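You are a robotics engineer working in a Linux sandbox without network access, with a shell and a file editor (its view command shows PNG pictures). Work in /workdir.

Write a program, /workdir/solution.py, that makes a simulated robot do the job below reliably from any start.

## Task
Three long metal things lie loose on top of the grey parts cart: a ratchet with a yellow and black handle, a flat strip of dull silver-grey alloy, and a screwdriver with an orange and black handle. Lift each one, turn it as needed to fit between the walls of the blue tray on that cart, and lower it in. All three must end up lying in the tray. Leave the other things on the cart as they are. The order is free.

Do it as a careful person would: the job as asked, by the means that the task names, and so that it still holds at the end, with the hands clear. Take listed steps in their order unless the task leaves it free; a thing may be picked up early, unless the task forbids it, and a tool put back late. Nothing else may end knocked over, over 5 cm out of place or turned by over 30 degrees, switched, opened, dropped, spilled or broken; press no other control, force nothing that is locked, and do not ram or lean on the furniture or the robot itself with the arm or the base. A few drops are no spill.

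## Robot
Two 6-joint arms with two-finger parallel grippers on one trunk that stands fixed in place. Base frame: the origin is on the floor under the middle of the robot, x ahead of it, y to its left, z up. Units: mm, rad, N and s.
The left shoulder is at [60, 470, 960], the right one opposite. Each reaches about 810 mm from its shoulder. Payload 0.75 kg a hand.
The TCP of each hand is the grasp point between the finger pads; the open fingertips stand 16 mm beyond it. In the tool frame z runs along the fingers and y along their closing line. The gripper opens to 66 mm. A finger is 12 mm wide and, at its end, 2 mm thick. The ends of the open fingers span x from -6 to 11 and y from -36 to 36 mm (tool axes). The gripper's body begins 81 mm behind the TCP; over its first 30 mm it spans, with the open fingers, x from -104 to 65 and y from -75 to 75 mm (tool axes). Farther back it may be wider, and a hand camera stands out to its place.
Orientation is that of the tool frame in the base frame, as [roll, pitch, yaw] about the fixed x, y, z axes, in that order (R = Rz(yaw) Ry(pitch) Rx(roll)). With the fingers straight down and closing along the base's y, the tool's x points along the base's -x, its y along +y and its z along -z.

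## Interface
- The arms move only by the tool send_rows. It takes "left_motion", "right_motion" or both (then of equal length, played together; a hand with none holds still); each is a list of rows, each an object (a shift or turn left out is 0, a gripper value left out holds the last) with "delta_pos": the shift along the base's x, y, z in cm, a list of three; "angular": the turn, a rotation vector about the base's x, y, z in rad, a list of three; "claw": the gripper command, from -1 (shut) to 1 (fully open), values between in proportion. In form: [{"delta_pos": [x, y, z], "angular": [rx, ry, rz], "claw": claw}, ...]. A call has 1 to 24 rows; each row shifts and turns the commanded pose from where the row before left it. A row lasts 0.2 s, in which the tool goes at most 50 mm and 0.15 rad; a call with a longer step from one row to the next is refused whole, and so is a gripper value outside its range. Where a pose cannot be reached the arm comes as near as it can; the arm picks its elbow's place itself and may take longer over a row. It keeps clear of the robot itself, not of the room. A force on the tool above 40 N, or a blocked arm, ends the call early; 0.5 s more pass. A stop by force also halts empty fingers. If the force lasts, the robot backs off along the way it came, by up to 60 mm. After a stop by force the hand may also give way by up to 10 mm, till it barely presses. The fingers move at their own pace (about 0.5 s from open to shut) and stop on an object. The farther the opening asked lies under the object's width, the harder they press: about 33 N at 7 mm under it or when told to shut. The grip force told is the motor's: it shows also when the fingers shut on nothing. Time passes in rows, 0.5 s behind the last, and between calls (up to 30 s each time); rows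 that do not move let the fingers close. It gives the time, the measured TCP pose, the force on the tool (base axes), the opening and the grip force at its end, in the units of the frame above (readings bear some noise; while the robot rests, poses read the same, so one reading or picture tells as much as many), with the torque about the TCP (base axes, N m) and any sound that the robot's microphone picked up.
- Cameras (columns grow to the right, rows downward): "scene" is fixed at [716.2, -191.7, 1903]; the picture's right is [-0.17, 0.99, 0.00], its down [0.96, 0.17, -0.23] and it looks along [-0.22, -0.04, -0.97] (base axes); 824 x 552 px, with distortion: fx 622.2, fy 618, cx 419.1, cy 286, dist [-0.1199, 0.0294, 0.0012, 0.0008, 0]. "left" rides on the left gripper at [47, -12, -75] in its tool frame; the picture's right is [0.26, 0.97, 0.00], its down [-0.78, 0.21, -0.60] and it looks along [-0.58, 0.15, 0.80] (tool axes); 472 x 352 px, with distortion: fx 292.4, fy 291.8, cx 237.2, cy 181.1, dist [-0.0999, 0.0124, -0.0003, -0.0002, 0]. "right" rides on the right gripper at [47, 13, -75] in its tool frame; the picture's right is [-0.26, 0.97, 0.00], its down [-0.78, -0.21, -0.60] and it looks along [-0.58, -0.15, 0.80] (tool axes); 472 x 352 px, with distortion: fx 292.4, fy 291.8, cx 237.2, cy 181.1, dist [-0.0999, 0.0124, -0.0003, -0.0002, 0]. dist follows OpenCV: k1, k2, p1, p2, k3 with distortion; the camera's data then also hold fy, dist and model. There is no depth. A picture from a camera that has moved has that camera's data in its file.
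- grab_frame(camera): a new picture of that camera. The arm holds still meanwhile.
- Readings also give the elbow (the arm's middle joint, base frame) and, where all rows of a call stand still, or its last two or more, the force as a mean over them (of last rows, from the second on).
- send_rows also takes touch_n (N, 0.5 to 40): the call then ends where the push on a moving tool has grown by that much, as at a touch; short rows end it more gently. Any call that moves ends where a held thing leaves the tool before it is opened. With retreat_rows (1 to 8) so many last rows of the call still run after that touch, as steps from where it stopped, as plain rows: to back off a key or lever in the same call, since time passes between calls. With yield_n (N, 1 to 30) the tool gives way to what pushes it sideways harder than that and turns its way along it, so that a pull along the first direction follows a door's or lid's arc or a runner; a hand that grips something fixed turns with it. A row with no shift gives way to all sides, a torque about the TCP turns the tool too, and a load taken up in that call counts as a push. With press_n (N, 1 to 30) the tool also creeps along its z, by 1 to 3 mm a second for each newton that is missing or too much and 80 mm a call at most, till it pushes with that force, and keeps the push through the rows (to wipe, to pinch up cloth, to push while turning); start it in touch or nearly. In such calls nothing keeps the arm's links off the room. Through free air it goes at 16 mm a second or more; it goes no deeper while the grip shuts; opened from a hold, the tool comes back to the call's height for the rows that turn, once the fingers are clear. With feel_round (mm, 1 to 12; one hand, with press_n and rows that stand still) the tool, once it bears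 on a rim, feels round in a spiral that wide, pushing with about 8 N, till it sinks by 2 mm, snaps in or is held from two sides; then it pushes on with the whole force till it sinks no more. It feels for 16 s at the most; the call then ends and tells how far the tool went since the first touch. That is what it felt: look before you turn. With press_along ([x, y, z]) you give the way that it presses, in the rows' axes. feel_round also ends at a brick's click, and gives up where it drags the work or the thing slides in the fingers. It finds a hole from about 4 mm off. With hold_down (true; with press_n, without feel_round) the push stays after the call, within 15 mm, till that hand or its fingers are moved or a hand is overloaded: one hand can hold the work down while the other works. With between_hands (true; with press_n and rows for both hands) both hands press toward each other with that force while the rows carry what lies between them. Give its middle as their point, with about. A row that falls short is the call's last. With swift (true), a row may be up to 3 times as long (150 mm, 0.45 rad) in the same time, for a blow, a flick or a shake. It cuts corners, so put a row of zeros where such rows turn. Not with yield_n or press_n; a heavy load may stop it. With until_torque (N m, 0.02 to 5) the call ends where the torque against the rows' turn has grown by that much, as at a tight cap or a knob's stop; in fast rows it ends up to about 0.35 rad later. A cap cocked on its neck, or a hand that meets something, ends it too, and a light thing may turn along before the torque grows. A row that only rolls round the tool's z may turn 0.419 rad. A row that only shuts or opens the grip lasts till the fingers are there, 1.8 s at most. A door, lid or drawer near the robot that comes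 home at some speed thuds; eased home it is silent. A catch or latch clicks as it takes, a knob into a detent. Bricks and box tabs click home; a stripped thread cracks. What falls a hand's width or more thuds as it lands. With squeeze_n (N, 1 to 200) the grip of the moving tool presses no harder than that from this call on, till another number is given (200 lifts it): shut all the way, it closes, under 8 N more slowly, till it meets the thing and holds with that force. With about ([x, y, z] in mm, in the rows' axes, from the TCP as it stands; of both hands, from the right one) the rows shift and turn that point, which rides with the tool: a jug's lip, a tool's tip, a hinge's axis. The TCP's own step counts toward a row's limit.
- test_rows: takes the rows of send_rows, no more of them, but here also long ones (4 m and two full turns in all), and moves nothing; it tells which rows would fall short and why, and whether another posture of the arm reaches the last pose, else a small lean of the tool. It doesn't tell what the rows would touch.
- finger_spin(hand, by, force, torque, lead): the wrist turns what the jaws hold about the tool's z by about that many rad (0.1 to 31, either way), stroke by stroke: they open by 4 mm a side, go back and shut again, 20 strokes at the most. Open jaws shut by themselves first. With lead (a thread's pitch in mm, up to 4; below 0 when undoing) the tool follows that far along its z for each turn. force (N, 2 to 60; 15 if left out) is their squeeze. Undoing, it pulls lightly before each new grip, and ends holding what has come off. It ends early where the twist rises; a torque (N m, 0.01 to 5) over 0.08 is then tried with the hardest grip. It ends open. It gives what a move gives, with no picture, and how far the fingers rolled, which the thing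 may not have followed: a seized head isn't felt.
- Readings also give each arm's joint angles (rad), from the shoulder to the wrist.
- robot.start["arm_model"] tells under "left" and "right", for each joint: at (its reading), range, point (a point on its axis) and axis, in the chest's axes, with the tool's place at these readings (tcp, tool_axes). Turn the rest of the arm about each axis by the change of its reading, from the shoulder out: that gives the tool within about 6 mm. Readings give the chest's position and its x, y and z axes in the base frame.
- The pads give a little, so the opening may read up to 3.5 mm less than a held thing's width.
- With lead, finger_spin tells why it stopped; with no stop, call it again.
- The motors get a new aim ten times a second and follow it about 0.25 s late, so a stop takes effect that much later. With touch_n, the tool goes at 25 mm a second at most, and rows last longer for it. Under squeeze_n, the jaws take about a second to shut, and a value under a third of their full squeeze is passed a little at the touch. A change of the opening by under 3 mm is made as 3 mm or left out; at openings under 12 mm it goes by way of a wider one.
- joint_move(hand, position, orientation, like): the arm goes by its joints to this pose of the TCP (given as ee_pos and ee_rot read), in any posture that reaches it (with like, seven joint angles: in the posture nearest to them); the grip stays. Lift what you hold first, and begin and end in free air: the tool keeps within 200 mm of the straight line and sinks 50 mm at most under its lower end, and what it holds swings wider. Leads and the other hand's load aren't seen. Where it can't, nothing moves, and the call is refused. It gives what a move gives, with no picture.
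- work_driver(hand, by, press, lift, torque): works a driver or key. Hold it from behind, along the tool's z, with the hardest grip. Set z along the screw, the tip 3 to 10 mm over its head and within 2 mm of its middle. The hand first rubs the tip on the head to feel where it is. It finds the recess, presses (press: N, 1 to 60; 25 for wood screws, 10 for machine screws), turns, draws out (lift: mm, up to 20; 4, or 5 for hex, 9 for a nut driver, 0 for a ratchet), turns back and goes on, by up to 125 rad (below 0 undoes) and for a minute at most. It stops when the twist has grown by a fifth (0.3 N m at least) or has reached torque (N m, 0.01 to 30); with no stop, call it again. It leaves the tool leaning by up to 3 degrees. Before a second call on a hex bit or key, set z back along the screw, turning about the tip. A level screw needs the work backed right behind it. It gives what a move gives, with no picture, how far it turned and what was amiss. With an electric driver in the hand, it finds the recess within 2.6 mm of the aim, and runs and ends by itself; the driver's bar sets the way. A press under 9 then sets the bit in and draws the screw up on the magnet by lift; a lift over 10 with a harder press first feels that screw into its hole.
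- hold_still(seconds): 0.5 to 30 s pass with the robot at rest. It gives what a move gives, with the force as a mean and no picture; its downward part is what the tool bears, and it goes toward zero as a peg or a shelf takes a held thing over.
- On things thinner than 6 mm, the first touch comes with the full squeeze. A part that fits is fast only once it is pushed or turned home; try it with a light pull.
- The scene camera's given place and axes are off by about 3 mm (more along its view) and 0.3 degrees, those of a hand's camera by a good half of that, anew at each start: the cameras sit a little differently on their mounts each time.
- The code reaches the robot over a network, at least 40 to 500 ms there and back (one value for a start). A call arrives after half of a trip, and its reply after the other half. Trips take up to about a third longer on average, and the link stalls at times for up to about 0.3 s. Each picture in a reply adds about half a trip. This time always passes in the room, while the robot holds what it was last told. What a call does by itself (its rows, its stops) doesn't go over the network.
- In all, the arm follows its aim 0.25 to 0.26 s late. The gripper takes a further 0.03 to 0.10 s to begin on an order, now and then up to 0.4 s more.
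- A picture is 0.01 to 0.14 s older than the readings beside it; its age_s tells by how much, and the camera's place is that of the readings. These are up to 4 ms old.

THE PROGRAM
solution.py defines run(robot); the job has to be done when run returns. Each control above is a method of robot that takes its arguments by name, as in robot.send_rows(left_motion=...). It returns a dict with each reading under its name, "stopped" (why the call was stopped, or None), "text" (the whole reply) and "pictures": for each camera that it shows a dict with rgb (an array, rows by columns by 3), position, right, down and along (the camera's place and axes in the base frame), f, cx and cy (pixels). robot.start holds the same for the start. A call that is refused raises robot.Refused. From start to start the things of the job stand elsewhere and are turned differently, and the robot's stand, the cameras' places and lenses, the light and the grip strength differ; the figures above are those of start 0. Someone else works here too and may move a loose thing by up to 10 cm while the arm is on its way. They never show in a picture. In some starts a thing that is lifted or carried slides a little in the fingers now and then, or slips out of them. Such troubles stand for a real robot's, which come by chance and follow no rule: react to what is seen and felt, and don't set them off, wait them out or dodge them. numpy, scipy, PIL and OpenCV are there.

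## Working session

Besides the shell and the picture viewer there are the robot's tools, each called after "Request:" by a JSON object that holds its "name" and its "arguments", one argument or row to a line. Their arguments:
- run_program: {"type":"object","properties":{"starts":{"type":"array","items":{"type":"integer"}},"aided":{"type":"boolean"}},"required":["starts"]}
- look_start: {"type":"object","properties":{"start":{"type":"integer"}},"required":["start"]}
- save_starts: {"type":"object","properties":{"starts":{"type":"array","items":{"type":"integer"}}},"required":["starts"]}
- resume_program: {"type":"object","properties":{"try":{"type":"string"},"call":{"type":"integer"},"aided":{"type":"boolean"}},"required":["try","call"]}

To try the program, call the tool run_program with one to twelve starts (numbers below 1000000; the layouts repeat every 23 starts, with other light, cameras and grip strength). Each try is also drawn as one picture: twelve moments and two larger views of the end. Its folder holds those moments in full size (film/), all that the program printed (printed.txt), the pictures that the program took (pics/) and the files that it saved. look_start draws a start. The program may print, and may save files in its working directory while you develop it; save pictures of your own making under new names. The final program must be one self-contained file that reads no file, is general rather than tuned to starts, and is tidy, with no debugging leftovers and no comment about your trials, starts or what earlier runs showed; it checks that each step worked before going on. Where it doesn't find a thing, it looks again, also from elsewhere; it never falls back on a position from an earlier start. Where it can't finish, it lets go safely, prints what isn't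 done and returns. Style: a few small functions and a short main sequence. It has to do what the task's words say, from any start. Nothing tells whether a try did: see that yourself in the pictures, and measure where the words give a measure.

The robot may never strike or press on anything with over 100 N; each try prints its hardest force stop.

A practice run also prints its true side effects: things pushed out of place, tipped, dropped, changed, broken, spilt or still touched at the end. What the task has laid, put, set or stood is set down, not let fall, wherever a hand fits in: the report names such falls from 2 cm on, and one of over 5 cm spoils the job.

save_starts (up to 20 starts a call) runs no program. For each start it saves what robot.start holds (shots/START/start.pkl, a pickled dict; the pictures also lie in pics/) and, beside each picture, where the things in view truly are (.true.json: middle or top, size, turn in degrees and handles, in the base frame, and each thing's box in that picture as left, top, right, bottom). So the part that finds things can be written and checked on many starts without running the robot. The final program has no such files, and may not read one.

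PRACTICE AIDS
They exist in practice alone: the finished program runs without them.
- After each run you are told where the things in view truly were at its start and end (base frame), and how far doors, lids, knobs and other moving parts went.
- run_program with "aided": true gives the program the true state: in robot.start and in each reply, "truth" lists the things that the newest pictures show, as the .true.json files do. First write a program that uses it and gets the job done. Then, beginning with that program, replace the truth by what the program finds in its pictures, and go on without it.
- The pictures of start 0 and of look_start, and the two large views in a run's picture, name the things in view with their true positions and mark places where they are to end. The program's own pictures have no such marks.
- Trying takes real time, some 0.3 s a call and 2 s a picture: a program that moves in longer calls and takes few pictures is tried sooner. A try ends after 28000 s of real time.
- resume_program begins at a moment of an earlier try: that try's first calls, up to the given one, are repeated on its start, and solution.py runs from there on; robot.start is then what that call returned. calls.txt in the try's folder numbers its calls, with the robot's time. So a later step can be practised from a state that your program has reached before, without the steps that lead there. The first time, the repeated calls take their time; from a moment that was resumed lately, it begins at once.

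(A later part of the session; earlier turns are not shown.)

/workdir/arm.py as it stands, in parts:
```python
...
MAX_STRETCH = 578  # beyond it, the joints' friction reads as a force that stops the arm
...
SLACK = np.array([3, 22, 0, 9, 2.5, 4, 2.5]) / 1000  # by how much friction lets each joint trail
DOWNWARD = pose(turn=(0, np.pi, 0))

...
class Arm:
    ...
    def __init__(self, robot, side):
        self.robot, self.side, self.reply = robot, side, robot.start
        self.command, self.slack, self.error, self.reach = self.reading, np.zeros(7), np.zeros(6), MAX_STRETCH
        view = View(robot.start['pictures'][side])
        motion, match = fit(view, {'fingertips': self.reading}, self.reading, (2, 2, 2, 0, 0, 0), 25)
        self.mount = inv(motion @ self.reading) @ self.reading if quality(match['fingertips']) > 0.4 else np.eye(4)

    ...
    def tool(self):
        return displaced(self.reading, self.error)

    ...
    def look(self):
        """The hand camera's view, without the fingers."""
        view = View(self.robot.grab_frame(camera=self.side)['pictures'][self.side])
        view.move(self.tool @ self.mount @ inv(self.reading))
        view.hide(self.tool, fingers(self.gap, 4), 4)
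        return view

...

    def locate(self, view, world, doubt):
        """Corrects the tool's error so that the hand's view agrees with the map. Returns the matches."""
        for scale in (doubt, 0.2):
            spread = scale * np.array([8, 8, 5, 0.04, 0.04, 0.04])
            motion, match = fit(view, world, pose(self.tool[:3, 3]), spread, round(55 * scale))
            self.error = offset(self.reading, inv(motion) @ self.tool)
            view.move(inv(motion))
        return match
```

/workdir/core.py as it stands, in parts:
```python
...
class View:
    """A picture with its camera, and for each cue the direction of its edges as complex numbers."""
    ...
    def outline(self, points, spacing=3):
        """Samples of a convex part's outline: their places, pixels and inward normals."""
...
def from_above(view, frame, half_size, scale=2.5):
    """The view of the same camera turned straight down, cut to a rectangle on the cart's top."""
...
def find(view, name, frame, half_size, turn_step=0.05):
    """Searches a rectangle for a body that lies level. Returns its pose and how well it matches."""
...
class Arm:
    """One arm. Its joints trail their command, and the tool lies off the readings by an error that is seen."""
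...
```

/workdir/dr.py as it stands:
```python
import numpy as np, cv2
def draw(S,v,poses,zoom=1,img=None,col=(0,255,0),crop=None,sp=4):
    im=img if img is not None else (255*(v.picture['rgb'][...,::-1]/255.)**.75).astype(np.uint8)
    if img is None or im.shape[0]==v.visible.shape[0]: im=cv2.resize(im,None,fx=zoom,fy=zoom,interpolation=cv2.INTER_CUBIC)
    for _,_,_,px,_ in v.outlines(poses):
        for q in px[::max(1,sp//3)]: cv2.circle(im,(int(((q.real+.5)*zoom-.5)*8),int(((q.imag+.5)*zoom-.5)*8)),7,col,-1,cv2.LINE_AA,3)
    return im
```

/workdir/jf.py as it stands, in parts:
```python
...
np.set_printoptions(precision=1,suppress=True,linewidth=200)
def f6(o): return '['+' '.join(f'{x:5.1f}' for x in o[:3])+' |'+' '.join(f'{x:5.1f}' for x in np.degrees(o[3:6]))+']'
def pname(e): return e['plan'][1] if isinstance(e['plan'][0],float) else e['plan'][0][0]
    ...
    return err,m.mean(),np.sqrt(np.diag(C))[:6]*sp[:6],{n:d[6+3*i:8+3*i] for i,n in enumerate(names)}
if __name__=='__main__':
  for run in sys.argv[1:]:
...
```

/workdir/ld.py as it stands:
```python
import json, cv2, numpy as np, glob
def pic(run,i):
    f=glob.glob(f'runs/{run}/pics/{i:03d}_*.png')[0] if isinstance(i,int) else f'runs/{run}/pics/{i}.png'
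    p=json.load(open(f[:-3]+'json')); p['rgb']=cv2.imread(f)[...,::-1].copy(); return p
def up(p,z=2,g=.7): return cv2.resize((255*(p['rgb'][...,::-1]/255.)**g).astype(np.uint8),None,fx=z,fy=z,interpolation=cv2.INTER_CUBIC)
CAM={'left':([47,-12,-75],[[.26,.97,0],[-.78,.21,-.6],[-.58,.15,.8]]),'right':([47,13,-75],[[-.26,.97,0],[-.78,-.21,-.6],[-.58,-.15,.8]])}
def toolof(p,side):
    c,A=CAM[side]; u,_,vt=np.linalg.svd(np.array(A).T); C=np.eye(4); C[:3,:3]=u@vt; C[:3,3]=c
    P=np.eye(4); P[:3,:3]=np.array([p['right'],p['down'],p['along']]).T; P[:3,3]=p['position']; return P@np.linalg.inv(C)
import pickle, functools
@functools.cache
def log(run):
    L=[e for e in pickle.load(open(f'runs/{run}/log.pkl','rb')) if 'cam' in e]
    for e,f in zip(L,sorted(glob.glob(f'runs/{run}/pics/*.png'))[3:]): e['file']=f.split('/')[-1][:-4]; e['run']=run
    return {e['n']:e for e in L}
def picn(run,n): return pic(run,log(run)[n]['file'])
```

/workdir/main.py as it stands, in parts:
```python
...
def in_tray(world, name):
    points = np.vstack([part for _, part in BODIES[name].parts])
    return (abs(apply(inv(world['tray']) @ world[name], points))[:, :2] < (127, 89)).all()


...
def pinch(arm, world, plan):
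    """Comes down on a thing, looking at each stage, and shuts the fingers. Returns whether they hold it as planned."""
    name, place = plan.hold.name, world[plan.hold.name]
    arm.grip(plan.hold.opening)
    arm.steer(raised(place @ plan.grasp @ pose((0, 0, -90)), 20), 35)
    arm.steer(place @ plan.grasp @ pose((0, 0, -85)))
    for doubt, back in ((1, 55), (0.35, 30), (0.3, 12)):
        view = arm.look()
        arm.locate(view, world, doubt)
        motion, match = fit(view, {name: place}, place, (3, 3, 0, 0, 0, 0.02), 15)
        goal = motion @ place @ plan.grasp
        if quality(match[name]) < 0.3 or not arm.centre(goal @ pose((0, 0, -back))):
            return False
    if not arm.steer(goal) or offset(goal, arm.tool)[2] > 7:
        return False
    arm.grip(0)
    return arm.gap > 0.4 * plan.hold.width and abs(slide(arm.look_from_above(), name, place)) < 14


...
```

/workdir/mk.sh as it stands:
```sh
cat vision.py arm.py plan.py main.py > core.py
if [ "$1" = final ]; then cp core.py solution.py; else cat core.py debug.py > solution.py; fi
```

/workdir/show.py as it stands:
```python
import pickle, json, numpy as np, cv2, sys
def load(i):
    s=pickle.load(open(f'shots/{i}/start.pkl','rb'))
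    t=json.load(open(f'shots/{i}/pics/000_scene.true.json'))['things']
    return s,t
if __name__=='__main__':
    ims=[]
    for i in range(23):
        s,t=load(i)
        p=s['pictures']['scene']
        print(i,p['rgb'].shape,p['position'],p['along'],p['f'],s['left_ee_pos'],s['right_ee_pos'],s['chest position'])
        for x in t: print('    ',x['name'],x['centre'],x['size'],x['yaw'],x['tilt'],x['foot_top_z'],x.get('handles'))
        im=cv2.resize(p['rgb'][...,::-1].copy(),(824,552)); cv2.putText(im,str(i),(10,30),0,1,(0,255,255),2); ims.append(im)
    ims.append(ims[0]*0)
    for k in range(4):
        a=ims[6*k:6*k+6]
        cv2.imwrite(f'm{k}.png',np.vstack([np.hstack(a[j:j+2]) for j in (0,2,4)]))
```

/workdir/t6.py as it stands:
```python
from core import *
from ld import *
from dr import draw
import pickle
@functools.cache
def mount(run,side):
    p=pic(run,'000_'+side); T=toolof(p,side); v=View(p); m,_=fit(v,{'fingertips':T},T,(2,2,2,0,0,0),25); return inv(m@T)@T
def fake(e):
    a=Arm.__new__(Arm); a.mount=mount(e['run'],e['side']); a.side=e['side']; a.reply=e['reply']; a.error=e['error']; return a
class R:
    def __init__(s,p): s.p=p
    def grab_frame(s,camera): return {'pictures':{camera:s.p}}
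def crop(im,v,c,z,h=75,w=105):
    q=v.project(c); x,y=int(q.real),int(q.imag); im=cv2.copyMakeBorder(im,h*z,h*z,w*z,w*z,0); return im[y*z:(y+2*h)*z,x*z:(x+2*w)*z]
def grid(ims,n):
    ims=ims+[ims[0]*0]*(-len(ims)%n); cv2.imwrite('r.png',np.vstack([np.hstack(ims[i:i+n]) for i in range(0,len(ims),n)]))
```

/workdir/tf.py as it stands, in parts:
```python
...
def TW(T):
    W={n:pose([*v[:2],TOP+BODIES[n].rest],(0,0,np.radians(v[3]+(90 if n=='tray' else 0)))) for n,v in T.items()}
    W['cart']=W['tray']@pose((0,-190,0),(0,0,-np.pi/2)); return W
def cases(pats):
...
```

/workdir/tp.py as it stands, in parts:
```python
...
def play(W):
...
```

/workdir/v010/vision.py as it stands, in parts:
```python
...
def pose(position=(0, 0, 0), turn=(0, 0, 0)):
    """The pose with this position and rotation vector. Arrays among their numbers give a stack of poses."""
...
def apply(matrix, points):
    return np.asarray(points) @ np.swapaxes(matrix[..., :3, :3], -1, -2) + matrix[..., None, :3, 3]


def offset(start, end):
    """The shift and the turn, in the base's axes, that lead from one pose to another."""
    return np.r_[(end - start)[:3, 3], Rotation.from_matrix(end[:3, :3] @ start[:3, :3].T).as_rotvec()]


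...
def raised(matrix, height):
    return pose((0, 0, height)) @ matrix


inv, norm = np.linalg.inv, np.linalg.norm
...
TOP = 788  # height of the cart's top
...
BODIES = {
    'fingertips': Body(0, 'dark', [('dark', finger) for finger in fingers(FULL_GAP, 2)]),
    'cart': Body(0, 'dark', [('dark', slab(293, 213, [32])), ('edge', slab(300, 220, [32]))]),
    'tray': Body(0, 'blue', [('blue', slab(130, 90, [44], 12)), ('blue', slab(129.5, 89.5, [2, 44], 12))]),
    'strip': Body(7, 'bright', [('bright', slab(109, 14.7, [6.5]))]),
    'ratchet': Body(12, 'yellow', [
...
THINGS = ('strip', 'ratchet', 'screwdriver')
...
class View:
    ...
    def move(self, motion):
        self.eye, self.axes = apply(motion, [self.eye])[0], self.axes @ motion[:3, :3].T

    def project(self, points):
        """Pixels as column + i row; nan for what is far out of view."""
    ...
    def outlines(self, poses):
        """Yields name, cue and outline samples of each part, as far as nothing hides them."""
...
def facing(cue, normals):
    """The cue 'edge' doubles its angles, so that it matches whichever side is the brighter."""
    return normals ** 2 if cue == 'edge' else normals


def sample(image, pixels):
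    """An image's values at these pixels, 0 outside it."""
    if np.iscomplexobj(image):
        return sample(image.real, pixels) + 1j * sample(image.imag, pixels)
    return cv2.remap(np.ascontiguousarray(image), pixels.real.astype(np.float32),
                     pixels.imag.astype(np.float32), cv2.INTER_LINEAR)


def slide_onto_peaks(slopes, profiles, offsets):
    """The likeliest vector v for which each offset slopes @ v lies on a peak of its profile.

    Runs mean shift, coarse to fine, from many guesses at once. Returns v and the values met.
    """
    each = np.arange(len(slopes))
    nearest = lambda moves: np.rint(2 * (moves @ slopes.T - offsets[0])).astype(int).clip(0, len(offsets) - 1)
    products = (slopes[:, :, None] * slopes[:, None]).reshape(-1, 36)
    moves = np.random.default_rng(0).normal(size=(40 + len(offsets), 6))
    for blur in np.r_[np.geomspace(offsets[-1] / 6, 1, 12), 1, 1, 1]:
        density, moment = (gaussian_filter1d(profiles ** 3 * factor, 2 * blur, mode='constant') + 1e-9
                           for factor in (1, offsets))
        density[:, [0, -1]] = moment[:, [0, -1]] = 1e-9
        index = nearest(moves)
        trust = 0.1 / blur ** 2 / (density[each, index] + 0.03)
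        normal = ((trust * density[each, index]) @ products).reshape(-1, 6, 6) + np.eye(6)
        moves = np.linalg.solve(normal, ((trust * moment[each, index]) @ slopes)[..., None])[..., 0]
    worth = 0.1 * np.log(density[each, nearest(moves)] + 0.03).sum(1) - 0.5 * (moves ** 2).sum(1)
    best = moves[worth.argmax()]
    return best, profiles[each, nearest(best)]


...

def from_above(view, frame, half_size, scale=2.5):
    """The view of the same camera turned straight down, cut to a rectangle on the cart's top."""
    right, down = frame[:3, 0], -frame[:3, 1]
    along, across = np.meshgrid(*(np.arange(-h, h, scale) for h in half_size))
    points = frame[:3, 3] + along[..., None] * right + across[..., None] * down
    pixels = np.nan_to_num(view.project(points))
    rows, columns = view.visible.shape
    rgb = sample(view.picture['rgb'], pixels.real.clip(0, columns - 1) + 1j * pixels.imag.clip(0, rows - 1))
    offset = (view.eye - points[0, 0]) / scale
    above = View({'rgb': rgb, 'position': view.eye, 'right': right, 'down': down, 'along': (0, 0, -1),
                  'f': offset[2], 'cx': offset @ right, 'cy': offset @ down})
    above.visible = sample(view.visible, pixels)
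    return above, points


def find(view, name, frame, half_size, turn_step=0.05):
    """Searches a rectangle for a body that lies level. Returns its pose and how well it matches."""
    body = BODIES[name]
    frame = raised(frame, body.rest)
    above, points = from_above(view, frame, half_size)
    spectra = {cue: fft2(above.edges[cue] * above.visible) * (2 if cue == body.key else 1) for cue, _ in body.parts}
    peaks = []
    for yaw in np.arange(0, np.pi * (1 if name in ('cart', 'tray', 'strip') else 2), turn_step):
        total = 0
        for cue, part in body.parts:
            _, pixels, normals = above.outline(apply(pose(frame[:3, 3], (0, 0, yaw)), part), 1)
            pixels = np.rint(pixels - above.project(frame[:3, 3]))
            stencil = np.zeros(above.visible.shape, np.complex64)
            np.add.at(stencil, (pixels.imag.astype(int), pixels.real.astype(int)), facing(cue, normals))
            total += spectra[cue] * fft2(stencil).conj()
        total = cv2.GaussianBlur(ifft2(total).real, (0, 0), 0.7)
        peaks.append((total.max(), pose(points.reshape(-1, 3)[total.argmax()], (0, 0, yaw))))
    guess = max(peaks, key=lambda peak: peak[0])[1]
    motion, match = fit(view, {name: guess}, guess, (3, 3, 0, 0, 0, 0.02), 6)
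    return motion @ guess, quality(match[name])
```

```bash
cd /workdir && python - <<'E'
s=open('vision.py').read()
a=s.index("def slide_onto_peaks"); b=s.index("def from_above")
s=s[:a]+'''def slide_onto_peaks(slopes, profiles, offsets, start):
    """The likeliest unit normal vector v for which each offset slopes @ (v - start) lies on a peak of its profile.

    Runs mean shift, coarse to fine, from many guesses at once. Returns v, its covariance and the values met.
    """
    each, size = np.arange(len(slopes)), len(start)
    nearest = lambda moves: np.rint(2 * (moves @ slopes.T - offsets[0])).astype(int).clip(0, len(offsets) - 1)
    products = (slopes[:, :, None] * slopes[:, None]).reshape(-1, size * size)
    moves = np.random.default_rng(0).normal(size=(40 + len(offsets), size))
    for blur in np.r_[np.geomspace(offsets[-1] / 6, 1, 12), 1, 1, 1]:
        density, moment = (gaussian_filter1d(profiles ** 3 * factor, 2 * blur, mode='constant') + 1e-9
                           for factor in (1, offsets))
        density[:, [0, -1]] = moment[:, [0, -1]] = 1e-9
        index = nearest(moves)
        trust = 0.1 / blur ** 2 / (density[each, index] + 0.03)
        normal = ((trust * density[each, index]) @ products).reshape(-1, size, size) + np.eye(size)
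        moves = np.linalg.solve(normal, ((trust * moment[each, index]) @ slopes - start)[..., None])[..., 0]
    best = np.argmax(0.1 * np.log(density[each, nearest(moves)] + 0.03).sum(1) - 0.5 * ((start + moves) ** 2).sum(1))
    return start + moves[best], inv(normal[best]), profiles[each, nearest(moves[best])]


Fit = namedtuple('Fit', 'motion spread places match')


def fit(view, poses, pivot, spread, reaches, play=None):
    """Moves the bodies together, about the pivot's axes, until their outlines lie on the edges seen.

    spread is the root of the covariance of the three shifts and turns, play the same for each body on its own.
    There is one round for each reach, in pixels. The match tells how well each sample of a key outline fits (0 to 1).
    """
    def arrange(v):
        motion = pivot @ pose(*np.split(spread @ v[:6], 2)) @ inv(pivot)
        own = [pose(*np.split(play @ six, 2)) for six in v[6:].reshape(-1, 6)] or [np.eye(4)] * len(poses)
        return motion, {name: motion @ poses[name] @ change for name, change in zip(poses, own)}

    v = np.zeros(6 if play is None else 6 + 6 * len(poses))
    for reach in reaches:
        offsets, places = np.arange(-reach, reach + 0.1, 0.5), arrange(v)[1]
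        nudged = [arrange(v + nudge)[1] for nudge in 0.01 * np.eye(len(v))]
        owners, slopes, profiles = [''], [0 * v], [0 * offsets]
        for name, cue, spots, pixels, normals in view.outlines(places):
            edges = sample(view.edges[cue] * view.visible, pixels[:, None] + normals[:, None] * offsets)
            moved = view.project(apply([each[name] for each in nudged] @ inv(places[name]), spots))
            profiles += list((edges / facing(cue, normals[:, None])).real)
            slopes += list(np.nan_to_num((moved - pixels) / normals).real.T / 0.01)
            owners += [name if cue == BODIES[name].key else ''] * len(spots)
        v, covariance, match = slide_onto_peaks(np.array(slopes), np.maximum(profiles, 0), offsets, v)
    motion, places = arrange(v)
    return Fit(motion, spread @ np.linalg.cholesky(covariance[:6, :6]), places,
               {name: match[np.array(owners) == name] for name in poses})


def quality(match):
    return match.sum() / max(20, len(match))


def settle(view, name, place, spread, *reaches):
    """Fits one body about its own axes. Returns its pose and its match."""
    found = fit(view, {name: place}, place, np.diag(spread), reaches)
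    return found.places[name], found.match[name]


def slide(view, name, place):
    """How far along its length a partly hidden body lies from this pose."""
    candidates = []
    for shift in np.arange(-108, 109, 12):
        found, match = settle(view, name, place @ pose((shift, 0, 0)), (5, 4, 0, 0, 0, 0.02), 8)
        candidates.append(((match - 0.25).sum() - abs(shift) / 20, (inv(place) @ found)[0, 3]))
    return max(candidates)[1]


'''+s[b:]
s=s.replace('''    motion, match = fit(view, {name: guess}, guess, (3, 3, 0, 0, 0, 0.02), 6)
    return motion @ guess, quality(match[name])''','''    place, match = settle(view, name, guess, (3, 3, 0, 0, 0, 0.02), 6)
    return place, quality(match)''')
open('vision.py','w').write(s)
s=open('arm.py').read()
s=s.replace('''        motion, match = fit(view, {'fingertips': self.reading}, self.reading, (2, 2, 2, 0, 0, 0), 25)
        self.mount = inv(motion @ self.reading) @ self.reading if quality(match['fingertips']) > 0.4 else np.eye(4)''','''        seen, match = settle(view, 'fingertips', self.reading, (2, 2, 2, 0, 0, 0), 25)
        self.mount = inv(seen) @ self.reading if quality(match) > 0.4 else np.eye(4)''')
s=s.replace("self.command, self.slack, self.error, self.reach = self.reading, np.zeros(7), np.zeros(6), MAX_STRETCH\n","self.command, self.slack, self.reach = self.reading, np.zeros(7), MAX_STRETCH\n        self.error, self.spread = np.zeros(6), np.zeros((6, 6))\n")
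a=s.index("    def locate")
s=s[:a]+'''    def locate(self, view, world, drift):
        """Updates the tool's error, which may have drifted by this share, from the hand's view of the map."""
        spread = np.linalg.cholesky(self.spread @ self.spread.T + (drift * TOOL_ERROR) ** 2)
        found = fit(view, world, pose(self.tool[:3, 3]), spread, (15 + round(45 * drift), 15, 6), MAP_ERROR)
        self.error, self.spread = offset(self.reading, inv(found.motion) @ self.tool), found.spread
        view.move(inv(found.motion))
        return {name: inv(found.motion) @ found.places[name] for name in world}, found.match
'''
s=s.replace("DOWNWARD = pose","TOOL_ERROR = np.diag([7, 7, 6, 0.06, 0.06, 0.06])  # how far the tool usually lies from its readings\nMAP_ERROR = np.diag([1.5, 1.5, 1, 0.005, 0.005, 0.007])\nDOWNWARD = pose")
open('arm.py','w').write(s)
s=open('main.py').read()
s=s.replace('''    for doubt, back in ((1, 55), (0.35, 30), (0.3, 12)):
        view = arm.look()
        arm.locate(view, world, doubt)
        motion, match = fit(view, {name: place}, place, (3, 3, 0, 0, 0, 0.02), 15)
        goal = motion @ place @ plan.grasp
''','''    for drift, back in ((1, 55), (0.2, 30), (0.12, 12)):
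        places, match = arm.locate(arm.look(), world, drift)
        goal = places[name] @ plan.grasp
''')
open('main.py','w').write(s)
E
sh mk.sh
cat > kf.py <<'E'
"""replay the filter on logged pick sequences"""
from t6 import *
import sys,os,time,warnings
warnings.simplefilter('ignore')
np.set_printoptions(precision=1,suppress=True,linewidth=200)
def f6(o): return '['+' '.join(f'{x:5.1f}' for x in o[:3])+' |'+' '.join(f'{x:5.1f}' for x in np.degrees(o[3:6]))+']'
def pname(e): return e['plan'][1] if isinstance(e['plan'][0],float) else e['plan'][0][0]
def pgrasp(e): return e['plan'][4] if isinstance(e['plan'][0],float) else e['plan'][3]
def seqs(run,stages=('pick','pinch')):
    out=[]
    for k,g in itertools.groupby([e for e in log(run).values() if e['stage'] in stages and e['cam']!='scene'],lambda e:id(e['plan'])): out.append(list(g))
    return out
def replay(es,drifts=(1,.2,.12),err=np.zeros(6)):
    sp=np.zeros((6,6)); out=[]; W=dict(es[0]['world']); n=pname(es[0])
    for k in THINGS:
        if k in W and in_tray(W,k) and W[k][2,3]<TOP+BODIES[k].rest+1: W[k]=raised(W[k],4)
    for e,d in zip(es,drifts):
        a=fake(e); a.robot=R(picn(e['run'],e['n'])); a.error=err; a.spread=sp
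        P,m=a.locate(a.look(),W,d); err,sp=a.error,a.spread
        b=fake(es[-1]); b.error=err; g=(inv(b.tool)@P[n]@pgrasp(e))[:3,3]
        out.append((err,norm(sp,axis=1),g,quality(m[n]),np.concatenate(list(m.values())).mean()))
    return out
if __name__=='__main__':
  for run in sys.argv[1:]:
    for es in seqs(run):
        if len(es)<3: continue
        t=time.time(); o=replay(es)
        print(run[:3],run[9:].ljust(2),f"{es[0]['n']:3d}",es[0]['side'][0],pname(es[0])[:3],f6(o[-1][0]),'d0',f6(o[0][0]-o[2][0]),'goal',o[2][2],*[f'{x[3]:.2f}' for x in o],flush=True)
E
export OMP_NUM_THREADS=1; (python kf.py 012_start13 012_start19 010_start13 010_start11 010_start12 010_start15 010_start16 > /tmp/a.txt 2>&1 & python kf.py 010_start17 010_start18 010_start19 010_start21 010_start22 010_start6 010_start9 > /tmp/b.txt 2>&1; wait); cat /tmp/a.txt /tmp/b.txt
```

```text
Traceback (most recent call last):
  File "/workdir/kf.py", line 27, in <module>
    t=time.time(); o=replay(es)
                     ~~~~~~^^^^
  File "/workdir/kf.py", line 18, in replay
    a=fake(e); a.robot=R(picn(e['run'],e['n'])); a.error=err; a.spread=sp
  File "/workdir/t6.py", line 9, in fake
    a=Arm.__new__(Arm); a.mount=mount(e['run'],e['side']); a.side=e['side']; a.reply=e['reply']; a.error=e['error']; return a
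                                ~~~~~^^^^^^^^^^^^^^^^^^^^
  File "/workdir/t6.py", line 7, in mount
    p=pic(run,'000_'+side); T=toolof(p,side); v=View(p); m,_=fit(v,{'fingertips':T},T,(2,2,2,0,0,0),25); return inv(m@T)@T
                                                             ~~~^^^^^^^^^^^^^^^^^^^^^^^^^^^^^^^^^^^^^^^
  File "/workdir/core.py", line 230, in fit
    for reach in reaches:
                 ^^^^^^^
TypeError: 'int' object is not iterable
Traceback (most recent call last):
  File "/workdir/kf.py", line 27, in <module>
    t=time.time(); o=replay(es)
                     ~~~~~~^^^^
  File "/workdir/kf.py", line 18, in replay
    a=fake(e); a.robot=R(picn(e['run'],e['n'])); a.error=err; a.spread=sp
  File "/workdir/t6.py", line 9, in fake
    a=Arm.__new__(Arm); a.mount=mount(e['run'],e['side']); a.side=e['side']; a.reply=e['reply']; a.error=e['error']; return a
                                ~~~~~^^^^^^^^^^^^^^^^^^^^
  File "/workdir/t6.py", line 7, in mount
    p=pic(run,'000_'+side); T=toolof(p,side); v=View(p); m,_=fit(v,{'fingertips':T},T,(2,2,2,0,0,0),25); return inv(m@T)@T
                                                             ~~~^^^^^^^^^^^^^^^^^^^^^^^^^^^^^^^^^^^^^^^
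  File "/workdir/core.py", line 230, in fit
    for reach in reaches:
                 ^^^^^^^
TypeError: 'int' object is not iterable
```

```bash
cd /workdir && sed -i "s/m,_=fit(v,{'fingertips':T},T,(2,2,2,0,0,0),25); return inv(m@T)@T/return inv(settle(v,'fingertips',T,(2,2,2,0,0,0),25)[0])@T/" t6.py
cat > kf.sh <<'E'
export OMP_NUM_THREADS=1; (python kf.py 012_start13 012_start19 010_start13 010_start11 010_start12 010_start15 010_start16 > /tmp/a.txt 2>&1 & python kf.py 010_start17 010_start18 010_start19 010_start21 010_start22 010_start6 010_start9 > /tmp/b.txt 2>&1; wait); cat /tmp/a.txt /tmp/b.txt
E
sh kf.sh | sed 's/  */ /g'
```

```text
012 13 8 l rat [ 9.7 6.9 12.5 | -5.7 1.3 6.8] d0 [ -1.6 -2.6 -1.8 | 1.7 -1.5 -0.2] goal [ 1.8 0.6 29. ] 0.55 0.57 0.53
012 13 34 r scr [ 3.0 -0.7 1.5 | -1.0 0.7 0.4] d0 [ -0.7 0.7 1.2 | -0.2 -0.7 -0.5] goal [-0.3 -1.8 28.1] 0.79 0.80 0.77
012 13 87 l rat [ 7.0 8.6 7.8 | -7.9 1.9 6.0] d0 [ -2.3 0.3 -2.7 | 0.8 -1.8 0.6] goal [-2.3 2.8 35.5] 0.74 0.67 0.65
012 13 103 l rat [ 6.4 6.4 8.9 | -8.6 2.9 6.1] d0 [ -1.4 -3.5 0.0 | 2.5 -1.0 0.4] goal [-0.7 -0.3 32.3] 0.63 0.62 0.62
012 13 123 l rat [ 7.2 13.2 8.1 | -7.8 2.4 7.0] d0 [ 1.5 -1.4 -1.0 | -0.6 -0.1 -1.4] goal [-2. -3. 32.2] 0.88 0.77 0.77
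012 13 159 l str [ 0.3 -2.6 3.6 | -2.6 0.8 8.0] d0 [ -2.7 -4.5 -1.3 | -0.2 -0.4 -1.6] goal [-1.9 -3.8 31.5] 0.74 0.76 0.72
012 19 7 l str [ -1.3 -2.5 -3.1 | 5.6 -5.5 -1.3] d0 [ 0.1 -1.6 0.7 | -0.5 0.6 0.1] goal [ 0.5 -2.2 29.7] 0.83 0.81 0.82
012 19 25 l str [ 2.4 -5.9 6.7 | 3.9 -2.8 -1.1] d0 [ -2.9 0.5 1.8 | -0.2 -1.1 0.3] goal [-9.6 0.2 39. ] 0.84 0.85 0.87
012 19 60 l scr [ -0.7 -2.0 -2.1 | -0.0 -4.0 -0.6] d0 [ -0.5 1.3 0.3 | -0.8 -0.2 0.4] goal [-1.6 -1.3 30.6] 0.71 0.70 0.67
012 19 93 r rat [ 4.7 0.3 6.1 | 3.1 2.4 -6.8] d0 [ -1.3 0.1 -0.4 | 0.5 -0.2 1.1] goal [ 0.8 -1.2 23.5] 0.56 0.46 0.54
012 19 108 r rat [ 4.1 1.0 6.4 | 3.1 2.4 -6.6] d0 [ -1.6 -1.2 -0.5 | 0.4 -0.1 0.7] goal [ 5.3 -1.6 25.1] 0.57 0.53 0.52
012 19 128 r rat [ 3.3 -11.2 10.4 | 2.7 1.2 -7.1] d0 [ -2.9 -1.0 -1.1 | 0.2 0.6 0.2] goal [ 3.7 -2.7 35.7] 0.32 0.56 0.61
010 13 8 l rat [ 7.1 9.0 -0.8 | -4.9 -2.7 6.1] d0 [ -1.2 -2.5 1.3 | 0.8 1.5 0.6] goal [ 4.2 -4.3 26.1] 0.62 0.53 0.51
010 13 32 l rat [ 8.0 9.1 5.9 | -6.7 -2.5 6.3] d0 [ -3.8 -1.4 -1.8 | 0.9 0.2 0.3] goal [-0.3 -0.3 32.5] 0.71 0.68 0.48
010 13 53 l rat [ 9.4 8.0 2.5 | -4.0 1.5 6.1] d0 [ -2.3 -2.8 -1.5 | 0.7 -1.6 0.7] goal [ 0. -1.4 30.1] 0.59 0.57 0.47
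010 11 7 l str [ -4.2 -6.7 -6.2 | 5.6 -1.9 -0.7] d0 [ 0.8 0.8 0.3 | -0.3 -0.5 0.0] goal [ 1.3 -1.6 31.7] 0.83 0.78 0.75
010 11 50 r scr [ -0.7 6.3 4.2 | 0.5 -1.6 -0.1] d0 [ 0.2 -0.1 -0.2 | 0.1 -0.5 -0.2] goal [-1.8 -3.1 34. ] 0.76 0.72 0.69
010 11 70 r scr [ -3.2 8.1 0.4 | 1.0 -2.0 0.8] d0 [ -0.9 0.1 -0.8 | 0.6 0.2 -0.1] goal [ 1.1 0. 28.1] 0.41 0.50 0.53
010 11 88 r scr [ -1.4 8.3 1.0 | 1.0 -1.7 0.5] d0 [ 0.2 -0.4 -1.2 | 0.0 -0.3 0.1] goal [ 0.5 -1. 27.3] 0.47 0.46 0.52
010 11 125 r rat [ -0.8 5.5 2.1 | -0.4 -1.0 -1.4] d0 [ -0.4 -0.5 1.1 | 0.3 0.0 0.1] goal [-0.3 -1.8 30.1] 0.55 0.52 0.55
010 12 7 l str [ -6.5 -5.4 -3.0 | 3.4 -2.2 0.6] d0 [ 0.4 -1.1 2.4 | -0.5 0.4 0.3] goal [-2.8 -0.4 30.5] 0.79 0.79 0.78
010 12 42 r scr [ 3.2 -5.9 -0.0 | -3.6 -3.6 1.2] d0 [ -0.1 1.5 1.8 | -0.2 -0.2 -0.5] goal [ 0.6 -0.8 29.9] 0.71 0.76 0.71
010 12 76 r rat [ -1.1 1.4 -1.4 | -4.5 -0.9 1.8] d0 [ 2.0 0.8 0.1 | 0.3 -0.4 -0.5] goal [ 1.6 -1.4 28.2] 0.65 0.55 0.58
010 15 7 l str [ 3.5 2.7 -0.7 | 1.7 -1.7 -0.3] d0 [ -1.1 -1.3 0.0 | 0.2 -0.1 0.1] goal [ 0.4 -2.9 31. ] 0.79 0.77 0.77
010 15 25 l str [ 3.2 2.9 -0.4 | 1.6 -1.4 -0.3] d0 [ -0.6 -1.7 0.3 | 0.1 -0.2 0.3] goal [-2.1 -3.6 30.6] 0.78 0.77 0.75
010 15 62 r scr [ 2.2 4.4 -0.8 | 1.5 1.6 0.3] d0 [ 1.1 0.2 -0.5 | 0.1 0.0 0.3] goal [ 2.4 1. 25.5] 0.74 0.72 0.68
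010 15 96 r rat [ 0.9 2.5 3.1 | 1.5 0.4 0.1] d0 [ 0.1 0.7 0.6 | 0.0 0.0 0.1] goal [-0.3 -2.2 28.6] 0.63 0.60 0.56
010 16 7 l scr [ 4.4 10.9 -3.8 | -0.8 0.3 1.0] d0 [ -2.0 2.3 -4.0 | -1.3 -1.6 -0.4] goal [ 0.1 -1.7 27.3] 0.72 0.63 0.67
010 16 39 r rat [ 1.2 -4.2 0.5 | -0.6 1.5 -0.3] d0 [ -0.5 -0.1 0.1 | 0.3 0.0 -0.1] goal [ 1.7 -1.1 28.1] 0.58 0.55 0.57
010 16 70 l str [ 1.1 2.0 2.9 | 4.3 1.1 1.2] d0 [ -1.1 -2.3 1.1 | -0.1 0.4 -0.1] goal [ 1.1 -0.8 35.4] 0.86 0.83 0.79
010 17 7 r scr [ -2.6 4.8 0.9 | 0.9 1.8 2.6] d0 [ 0.2 -0.5 0.5 | -0.0 0.1 0.3] goal [-0.5 -1.1 29.4] 0.72 0.71 0.67
010 17 40 l str [ 6.4 -4.2 1.8 | 0.2 -2.8 1.2] d0 [ -1.5 -1.7 0.8 | 0.2 0.2 -0.1] goal [ 1.9 -3.3 33.4] 0.80 0.76 0.79
010 17 74 r rat [ -1.5 2.0 3.9 | 0.7 -0.7 1.8] d0 [ -0.1 -0.7 -0.0 | 0.3 0.2 0.2] goal [ 1.3 -0.1 26.8] 0.54 0.49 0.50
010 18 7 l str [ -6.9 -2.0 4.8 | -0.7 -0.7 2.2] d0 [ 0.7 -2.2 -4.8 | -0.1 -1.4 -0.9] goal [ 0.6 -4.1 26.2] 0.87 0.82 0.79
010 18 45 r rat [ -0.6 -6.7 2.7 | 0.3 0.2 1.5] d0 [ 0.6 2.1 0.6 | 0.2 -0.1 0.2] goal [-0.4 -1.4 32.8] 0.61 0.62 0.58
010 18 77 l scr [ -5.8 -3.3 1.6 | -2.1 3.1 2.2] d0 [ 1.3 -0.1 0.8 | -0.2 -0.2 -0.5] goal [-1.2 -1.9 29.1] 0.76 0.72 0.70
010 19 7 l str [ -1.3 -2.4 -3.2 | 5.6 -5.8 -1.3] d0 [ -0.4 -1.8 1.1 | -0.3 0.5 0.1] goal [ 0.5 -2.5 29.4] 0.82 0.81 0.81
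010 19 51 r rat [ 2.9 -6.0 4.9 | 4.7 3.0 -3.8] d0 [ -2.2 -2.7 0.2 | 0.1 -0.6 -0.3] goal [ 0.4 -1.7 27.4] 0.53 0.55 0.51
010 19 114 l scr [ -5.9 -6.3 5.4 | -7.2 -3.0 -1.1] d0 [ 3.2 3.2 0.3 | 1.1 1.2 -0.2] goal [-0. -2.6 34.5] 0.73 0.76 0.75
010 19 130 l scr [ -2.3 -3.5 1.3 | -0.8 -5.4 -1.7] d0 [ -1.6 1.3 3.2 | -0.8 0.3 0.2] goal [ 0.6 0.2 30. ] 0.76 0.63 0.61
010 21 7 l str [ -4.2 -1.5 1.4 | 2.5 -4.8 0.4] d0 [ -1.5 -2.9 -1.7 | -0.2 0.2 -0.2] goal [ 4. -3.8 30.2] 0.79 0.75 0.73
010 21 45 r scr [ 0.2 5.9 0.0 | -1.4 -1.4 3.7] d0 [ 0.8 0.2 0.8 | 0.0 -0.1 -0.4] goal [ 2.6 2.2 26.3] 0.79 0.73 0.65
010 21 76 r rat [ -4.0 9.1 2.7 | -3.3 -2.8 3.4] d0 [ -0.6 1.0 1.9 | -0.8 -0.3 -0.4] goal [-0.6 -2.2 29.2] 0.74 0.73 0.74
010 22 7 l scr [ -4.9 -2.8 4.3 | -2.5 0.4 -0.3] d0 [ 0.5 0.2 0.0 | -0.0 -0.1 -0.2] goal [-1.9 -0.9 31.9] 0.66 0.68 0.65
010 22 39 l str [ -0.2 -2.0 4.5 | 0.7 -1.8 -0.5] d0 [ -1.1 -1.6 -0.5 | -0.2 -0.4 -0.3] goal [-0.2 -1.3 32.6] 0.83 0.80 0.79
010 22 73 r rat [ -2.6 2.5 2.0 | 0.7 -1.1 -0.5] d0 [ 1.4 -0.8 0.7 | 0.8 0.8 0.5] goal [-2. -0.8 31.4] 0.55 0.51 0.49
010 6 7 l rat [ 1.4 -3.1 -1.0 | 1.3 1.3 -1.6] d0 [ -0.8 1.7 0.3 | -0.4 -0.2 -0.0] goal [ 0.1 -0.1 30.9] 0.69 0.64 0.60
010 6 38 l str [ 2.6 -2.6 1.6 | 2.7 2.1 -1.0] d0 [ -0.5 -1.4 2.2 | 0.3 -0.1 0.1] goal [-0.9 -2.4 34. ] 0.85 0.44 0.45
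010 6 54 l str [ -0.8 -1.6 -3.1 | 1.6 1.2 -1.7] d0 [ 0.2 -0.2 0.2 | -0.0 0.1 0.1] goal [-5.1 -2.7 31.8] 0.80 0.85 0.80
010 6 87 l scr [ 5.9 1.8 -2.3 | 0.6 0.1 -0.8] d0 [ -1.5 1.9 0.4 | -0.1 -0.7 0.0] goal [ 0.1 -0.7 27.8] 0.71 0.67 0.71
010 9 8 l rat [ 3.1 4.4 6.2 | 1.5 -0.8 -1.2] d0 [ -0.4 -1.5 -1.6 | -0.6 0.1 0.7] goal [-2.3 0.8 32.7] 0.77 0.75 0.77
010 9 41 l scr [ 2.1 3.0 0.2 | -0.5 0.1 -0.7] d0 [ -0.2 0.4 1.2 | 0.1 -0.0 0.0] goal [-0.6 -0.6 33. ] 0.72 0.76 0.75
010 9 77 l str [ 2.3 0.1 3.3 | 3.8 -2.4 -0.2] d0 [ -1.9 -1.1 -0.4 | -1.2 0.3 -0.3] goal [ 5.1 -2.8 27.3] 0.83 0.80 0.77
```

```bash
cd /workdir && python - <<'E'
s=open('t6.py').read()
s=s.replace("T=toolof(p,side);","e=next(e for e in log(run).values() if e['cam']==side); a=Arm.__new__(Arm); a.side=side; a.reply=e['reply']; T=toolof(p,side)@inv(toolof(picn(run,e['n']),side))@a.reading;")
open('t6.py','w').write(s)
E
sh kf.sh > /tmp/k.txt; sed 's/\[.*goal/goal/; s/  */ /g' /tmp/k.txt | cut -d']' -f1 | awk '{printf "%s;%s", $0, (NR%3?"  ":"\n")}'
```

```text
012 13 8 l rat goal [ 2.9 2. 28.4;  012 13 34 r scr goal [-1. -1. 29.3;  012 13 87 l rat goal [ 2.9 0.5 28.6;
012 13 103 l rat goal [ 0.9 -0.3 27.3;  012 13 123 l rat goal [-1.2 -1.2 32.2;  012 13 159 l str goal [-1.4 -3.7 31.6;
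012 19 7 l str goal [ 0.7 -1. 29.9;  012 19 25 l str goal [-9.3 1.5 39.4;  012 19 60 l scr goal [-1.3 -0.1 30.8;
012 19 93 r rat goal [-3.1 0. 27.3;  012 19 108 r rat goal [ 4.7 -0.5 25.5;  012 19 128 r rat goal [ 0.9 -2.3 34.2;
010 13 8 l rat goal [ 4.6 -2.8 26.1;  010 13 32 l rat goal [ 1.1 1. 32. ;  010 13 53 l rat goal [ 0.8 -0. 30. ;
010 11 7 l str goal [ 1.3 0.3 31.5;  010 11 50 r scr goal [-2. -2.2 34.7;  010 11 70 r scr goal [ 1.3 0.9 28.9;
010 11 88 r scr goal [ 0.6 -0.1 28.1;  010 11 125 r rat goal [-0.2 -0.8 30.6;  010 12 7 l str goal [-2.9 0.9 30.7;
010 12 42 r scr goal [-0.5 -0. 31.5;  010 12 76 r rat goal [-0.8 -0.9 30.6;  010 15 7 l str goal [ 0.3 -0.6 31.1;
010 15 25 l str goal [-1.2 -1.3 30.2;  010 15 62 r scr goal [ 2.3 2.4 25.9;  010 15 96 r rat goal [-0.6 -0.7 29. ;
010 16 7 l scr goal [ 0.4 0.2 27.2;  010 16 39 r rat goal [ 1.2 0.1 28.9;  010 16 70 l str goal [ 1.2 1. 35.1;
010 17 7 r scr goal [-1. -0.6 30.1;  010 17 40 l str goal [ 1.4 -1.2 36.4;  010 17 74 r rat goal [ 0.7 0.4 27.4;
010 18 7 l str goal [ 0.9 -2.9 26.3;  010 18 45 r rat goal [ 1.7 -0.7 32.1;  010 18 77 l scr goal [-0.7 -0.5 29.1;
010 19 7 l str goal [ 0.6 -1.1 29.5;  010 19 51 r rat goal [ 0.2 -0.9 28.8;  010 19 114 l scr goal [ 0.3 -0.9 34.6;
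010 19 130 l scr goal [ 1.4 1.7 29.8;  010 21 7 l str goal [ 3.2 -3.1 29.4;  010 21 45 r scr goal [ 1.7 3.1 27.5;
010 21 76 r rat goal [-1.3 -1.2 30.2;  010 22 7 l scr goal [-1.6 1.1 31.8;  010 22 39 l str goal [ 0.2 0.9 32.5;
010 22 73 r rat goal [-3.5 0.1 30.8;  010 6 7 l rat goal [ 0.6 1.4 31. ;  010 6 38 l str goal [-0.3 -0.8 34.5;
010 6 54 l str goal [-4.5 -1.2 32.4;  010 6 87 l scr goal [ 0.4 0.7 28.2;  010 9 8 l rat goal [-1.6 2.9 33.9;
010 9 41 l scr goal [ 0.4 1.3 33.1;  010 9 77 l str goal [ 5.6 -0.9 27.4;  
```

```bash
cd /workdir && cat > kf2.py <<'E'
from kf import *
import core
from multiprocessing import Pool
RUNS='012_start13 012_start19 010_start13 010_start11 010_start12 010_start15 010_start16 010_start17 010_start18 010_start19 010_start21 010_start22 010_start6 010_start9'.split()
J=[(r,i) for r in RUNS for i,es in enumerate(seqs(r)) if len(es)==3]
def job(a):
    (r,i),drifts,ms,ts=a
    core.MAP_ERROR=np.diag(ms); core.TOOL_ERROR=np.diag(ts)
    o=replay(seqs(r)[i],drifts); return np.r_[o[1][2]-o[2][2],o[0][2]-o[2][2],o[2][4]*10]
if __name__=='__main__':
  with Pool(2) as p:
    for cfg in eval(sys.argv[1]):
        X=np.array(p.map(job,[(j,*cfg) for j in J]))
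        print(cfg,'rms',np.sqrt((X**2).mean(0)).round(2).tolist(),'max',abs(X).max(0)[:3],flush=True)
E
export OMP_NUM_THREADS=1; time python kf2.py "[((1,.2,.12),[1.5,1.5,1,.005,.005,.007],[7,7,6,.06,.06,.06]),((1,.06,.04),[1.5,1.5,1,.005,.005,.007],[7,7,6,.06,.06,.06]),((1,.1,.07),[3,3,2,.01,.01,.012],[7,7,6,.06,.06,.06])]"
```

```text
((1, 0.2, 0.12), [1.5, 1.5, 1, 0.005, 0.005, 0.007], [7, 7, 6, 0.06, 0.06, 0.06]) rms [0.95, 1.12, 0.78, 1.59, 2.15, 1.56, 7.18] max [2.8 3.8 2.9]
((1, 0.06, 0.04), [1.5, 1.5, 1, 0.005, 0.005, 0.007], [7, 7, 6, 0.06, 0.06, 0.06]) rms [0.86, 1.03, 0.68, 1.5, 2.1, 1.44, 7.09] max [2.5 3.4 1.8]
((1, 0.1, 0.07), [3, 3, 2, 0.01, 0.01, 0.012], [7, 7, 6, 0.06, 0.06, 0.06]) rms [1.29, 1.02, 1.17, 2.62, 2.14, 2.24, 7.3] max [3.7 3.2 4.8]
real	1m32.895s
user	2m57.520s
sys	0m0.834s
```

```bash
cd /workdir
cat > t7.py <<'E'
from t6 import *
run='012_start13'; v=View(picn(run,170)); W=dict(log(run)[164]['world'])
F=dict(W); F['strip']=pose((377,97.2,795),(0,0,np.radians(86)))
a=crop(draw(None,v,{},4),v,W['tray'][:3,3],4,85,105); b=crop(draw(None,v,F,4,sp=6),v,W['tray'][:3,3],4,85,105)
grid([a,b],2)
E
python t7.py; cat tf.py st.py
```

```text
"""find on survey frames with truth"""
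import sys,time
from t6 import *
from show import load
N={'ratchet':'ratchet','parts tray':'tray','dull alloy trim strip':'strip','cross screwdriver':'screwdriver'}
def TW(T):
    W={n:pose([*v[:2],TOP+BODIES[n].rest],(0,0,np.radians(v[3]+(90 if n=='tray' else 0)))) for n,v in T.items()}
    W['cart']=W['tray']@pose((0,-190,0),(0,0,-np.pi/2)); return W
def cases(pats):
    for pat in pats:
        if pat=='shots':
            for i in range(23):
                s,t=load(i); yield f'shot{i}',s['pictures']['scene'],{N[x['name']]:(*x['centre'],x['yaw'],x['tilt']) for x in t if x['name'] in N}
        else:
            for d in sorted(glob.glob(f'runs/{pat}*')):
                r=d[5:]; last=None
                for n,e in log(r).items():
                    if e['stage']=='survey' and e['cam']=='scene' and e['truth'] and e['truth']!=last: last=e['truth']; yield f'{r[:4]}{r[9:]}#{n}',picn(r,n),e['truth']
if __name__=='__main__':
  for tag,p,T0 in cases(sys.argv[1:]):
    T=TW(T0); v=View(p); F={'cart':find(v,'cart',pose((600,0,TOP)),(500,600),.025)}
    for n in ('tray',)+THINGS: F[n]=find(v,n,F['cart'][0],(320,240))
    row=f'{tag:11s}'
    C=T['tray']@inv(F['tray'][0] if F['tray'][0][:3,0]@T['tray'][:3,0]>0 else F['tray'][0]@pose(turn=(0,0,np.pi)))
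    for n,(q,m) in F.items():
        d=inv(T[n])@(q if n=='tray' else C@q); a=np.degrees(np.arctan2(d[1,0],d[0,0])); a=(a+90)%180-90 if n in('cart','tray','strip') else a
        row+=f' |{n[:3]} {m:.2f} {d[0,3]:3.0f} {d[1,3]:3.0f} {a:4.1f}'+(f' t{T0[n][4]}' if n in T0 and T0[n][4] else '')
    print(row,flush=True)
import sys,re,numpy as np
np.set_printoptions(precision=2,suppress=True,linewidth=200)
L=[l.split('|')[1:] for f in sys.argv[1:] for l in open(f)]
for k in range(5):
    A=np.array([[float(x) for x in l[k].split()[1:5]] for l in L]); print(L[0][k][:3],'min',A.min(0),'med',np.median(A,0),'max',A.max(0))
```

View /workdir/r.png

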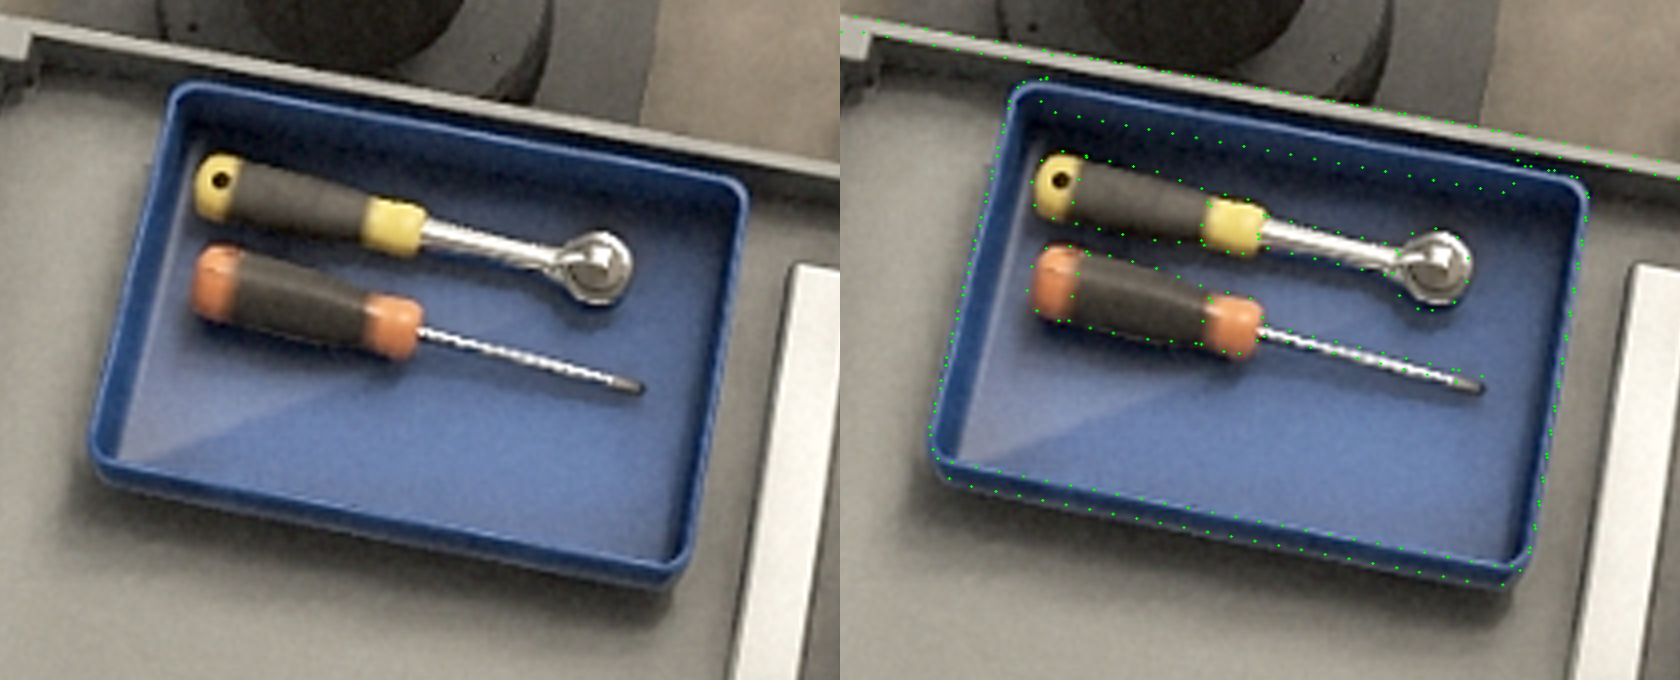

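```bash
cd /workdir && cat > t8.py <<'E'
from tf import *
import warnings; warnings.simplefilter('ignore')
from multiprocessing import Pool
def edges(plane,light):
    slope = (cv2.Sobel(plane, -1, 1, 0) + 1j * cv2.Sobel(plane, -1, 0, 1)) / 8
    return slope / np.hypot(cv2.dilate(abs(slope), np.ones((3, 3))), 0.025 * light)
def job(c):
    tag,p,T0=c; T=TW(T0); v=View(p); cart=find(v,'cart',pose((600,0,TOP)),(500,600),.025)[0]
    frame=raised(cart,7); above,points=from_above(v,frame,(320,240))
    r,g,b=(cv2.GaussianBlur(np.asarray(above.picture['rgb'], np.float32), (0, 0), 0.8)+12).transpose(2,0,1); light=cv2.GaussianBlur(np.maximum(r, b), (0, 0), 4)
    nb=np.maximum(r-2*np.maximum(b-1.15*r,0),0); op=lambda x,k:cv2.morphologyEx(x,cv2.MORPH_OPEN,np.ones((k,k)))
    V=[r,nb,op(r,5),op(nb,5),np.maximum(r,np.median(r)),np.maximum(op(r,5),np.median(r))]
    S=[fft2(edges(np.ascontiguousarray(x),light)*above.visible) for x in V]
    loc=apply(inv(T['strip']),points.reshape(-1,3)).reshape(points.shape); near=(abs(loc[...,0])<220)&(abs(loc[...,1])<25)
    tr=np.zeros(len(V)); fa=np.zeros(len(V))
    for yaw in np.arange(0,np.pi,.05):
        _, pixels, normals = above.outline(apply(pose(frame[:3, 3], (0, 0, yaw)), BODIES['strip'].parts[0][1]), 1)
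        pixels = np.rint(pixels - above.project(frame[:3, 3])); stencil = np.zeros(above.visible.shape, np.complex64)
        np.add.at(stencil, (pixels.imag.astype(int), pixels.real.astype(int)), normals); F=fft2(stencil).conj()
        for i,s in enumerate(S):
            t=cv2.GaussianBlur(ifft2(s*F).real,(0,0),.7)/len(pixels); tr[i]=max(tr[i],t[near].max()); fa[i]=max(fa[i],t[~near].max())
    return np.r_[tr,fa,np.median(r[(abs(loc[...,0])<90)&(abs(loc[...,1])<7)])/np.median(r)]
if __name__=='__main__':
    C=list(cases(['shots','012','010_start1']))
    X=np.array(Pool(2).map(job,C)); np.set_printoptions(precision=2,suppress=True); n=6
    print(len(X),'true min',X[:,:n].min(0),'\nfalse max',X[:,n:-1].max(0),'\nmargin min',(X[:,:n]-X[:,n:-1]).min(0),'\nratio',np.percentile(X[:,-1],[0,10,50,100]))
E
export OMP_NUM_THREADS=1; time python t8.py
```

```text
23 true min [0.63 0.63 0.63 0.63 0.57 0.56] 
false max [0.6  0.6  0.59 0.59 0.45 0.46] 
margin min [0.09 0.1  0.09 0.11 0.17 0.17] 
ratio [1.32 1.69 1.91 2.33]
real	0m11.767s
user	0m21.529s
sys	0m0.302s
```

```bash
cd /workdir && python - <<'E'
s=open('tf.py').read()
s=s.replace("r=d[5:]; last=None","r=d[5:]; last=None; tr=open(d+'/trace.txt').read()").replace("e['stage']=='survey' and e['cam']=='scene'","f'find #{n} strip' in tr")
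open('tf.py','w').write(s)
E
export OMP_NUM_THREADS=1; time python t8.py
```

```text
76 true min [0.59 0.59 0.6  0.6  0.5  0.49] 
false max [0.73 0.69 0.73 0.68 0.51 0.52] 
margin min [-0.02 -0.03 -0.03  0.01  0.02  0.  ] 
ratio [1.32 1.47 1.8  2.33]
real	0m33.217s
user	1m1.691s
sys	0m0.575s
```

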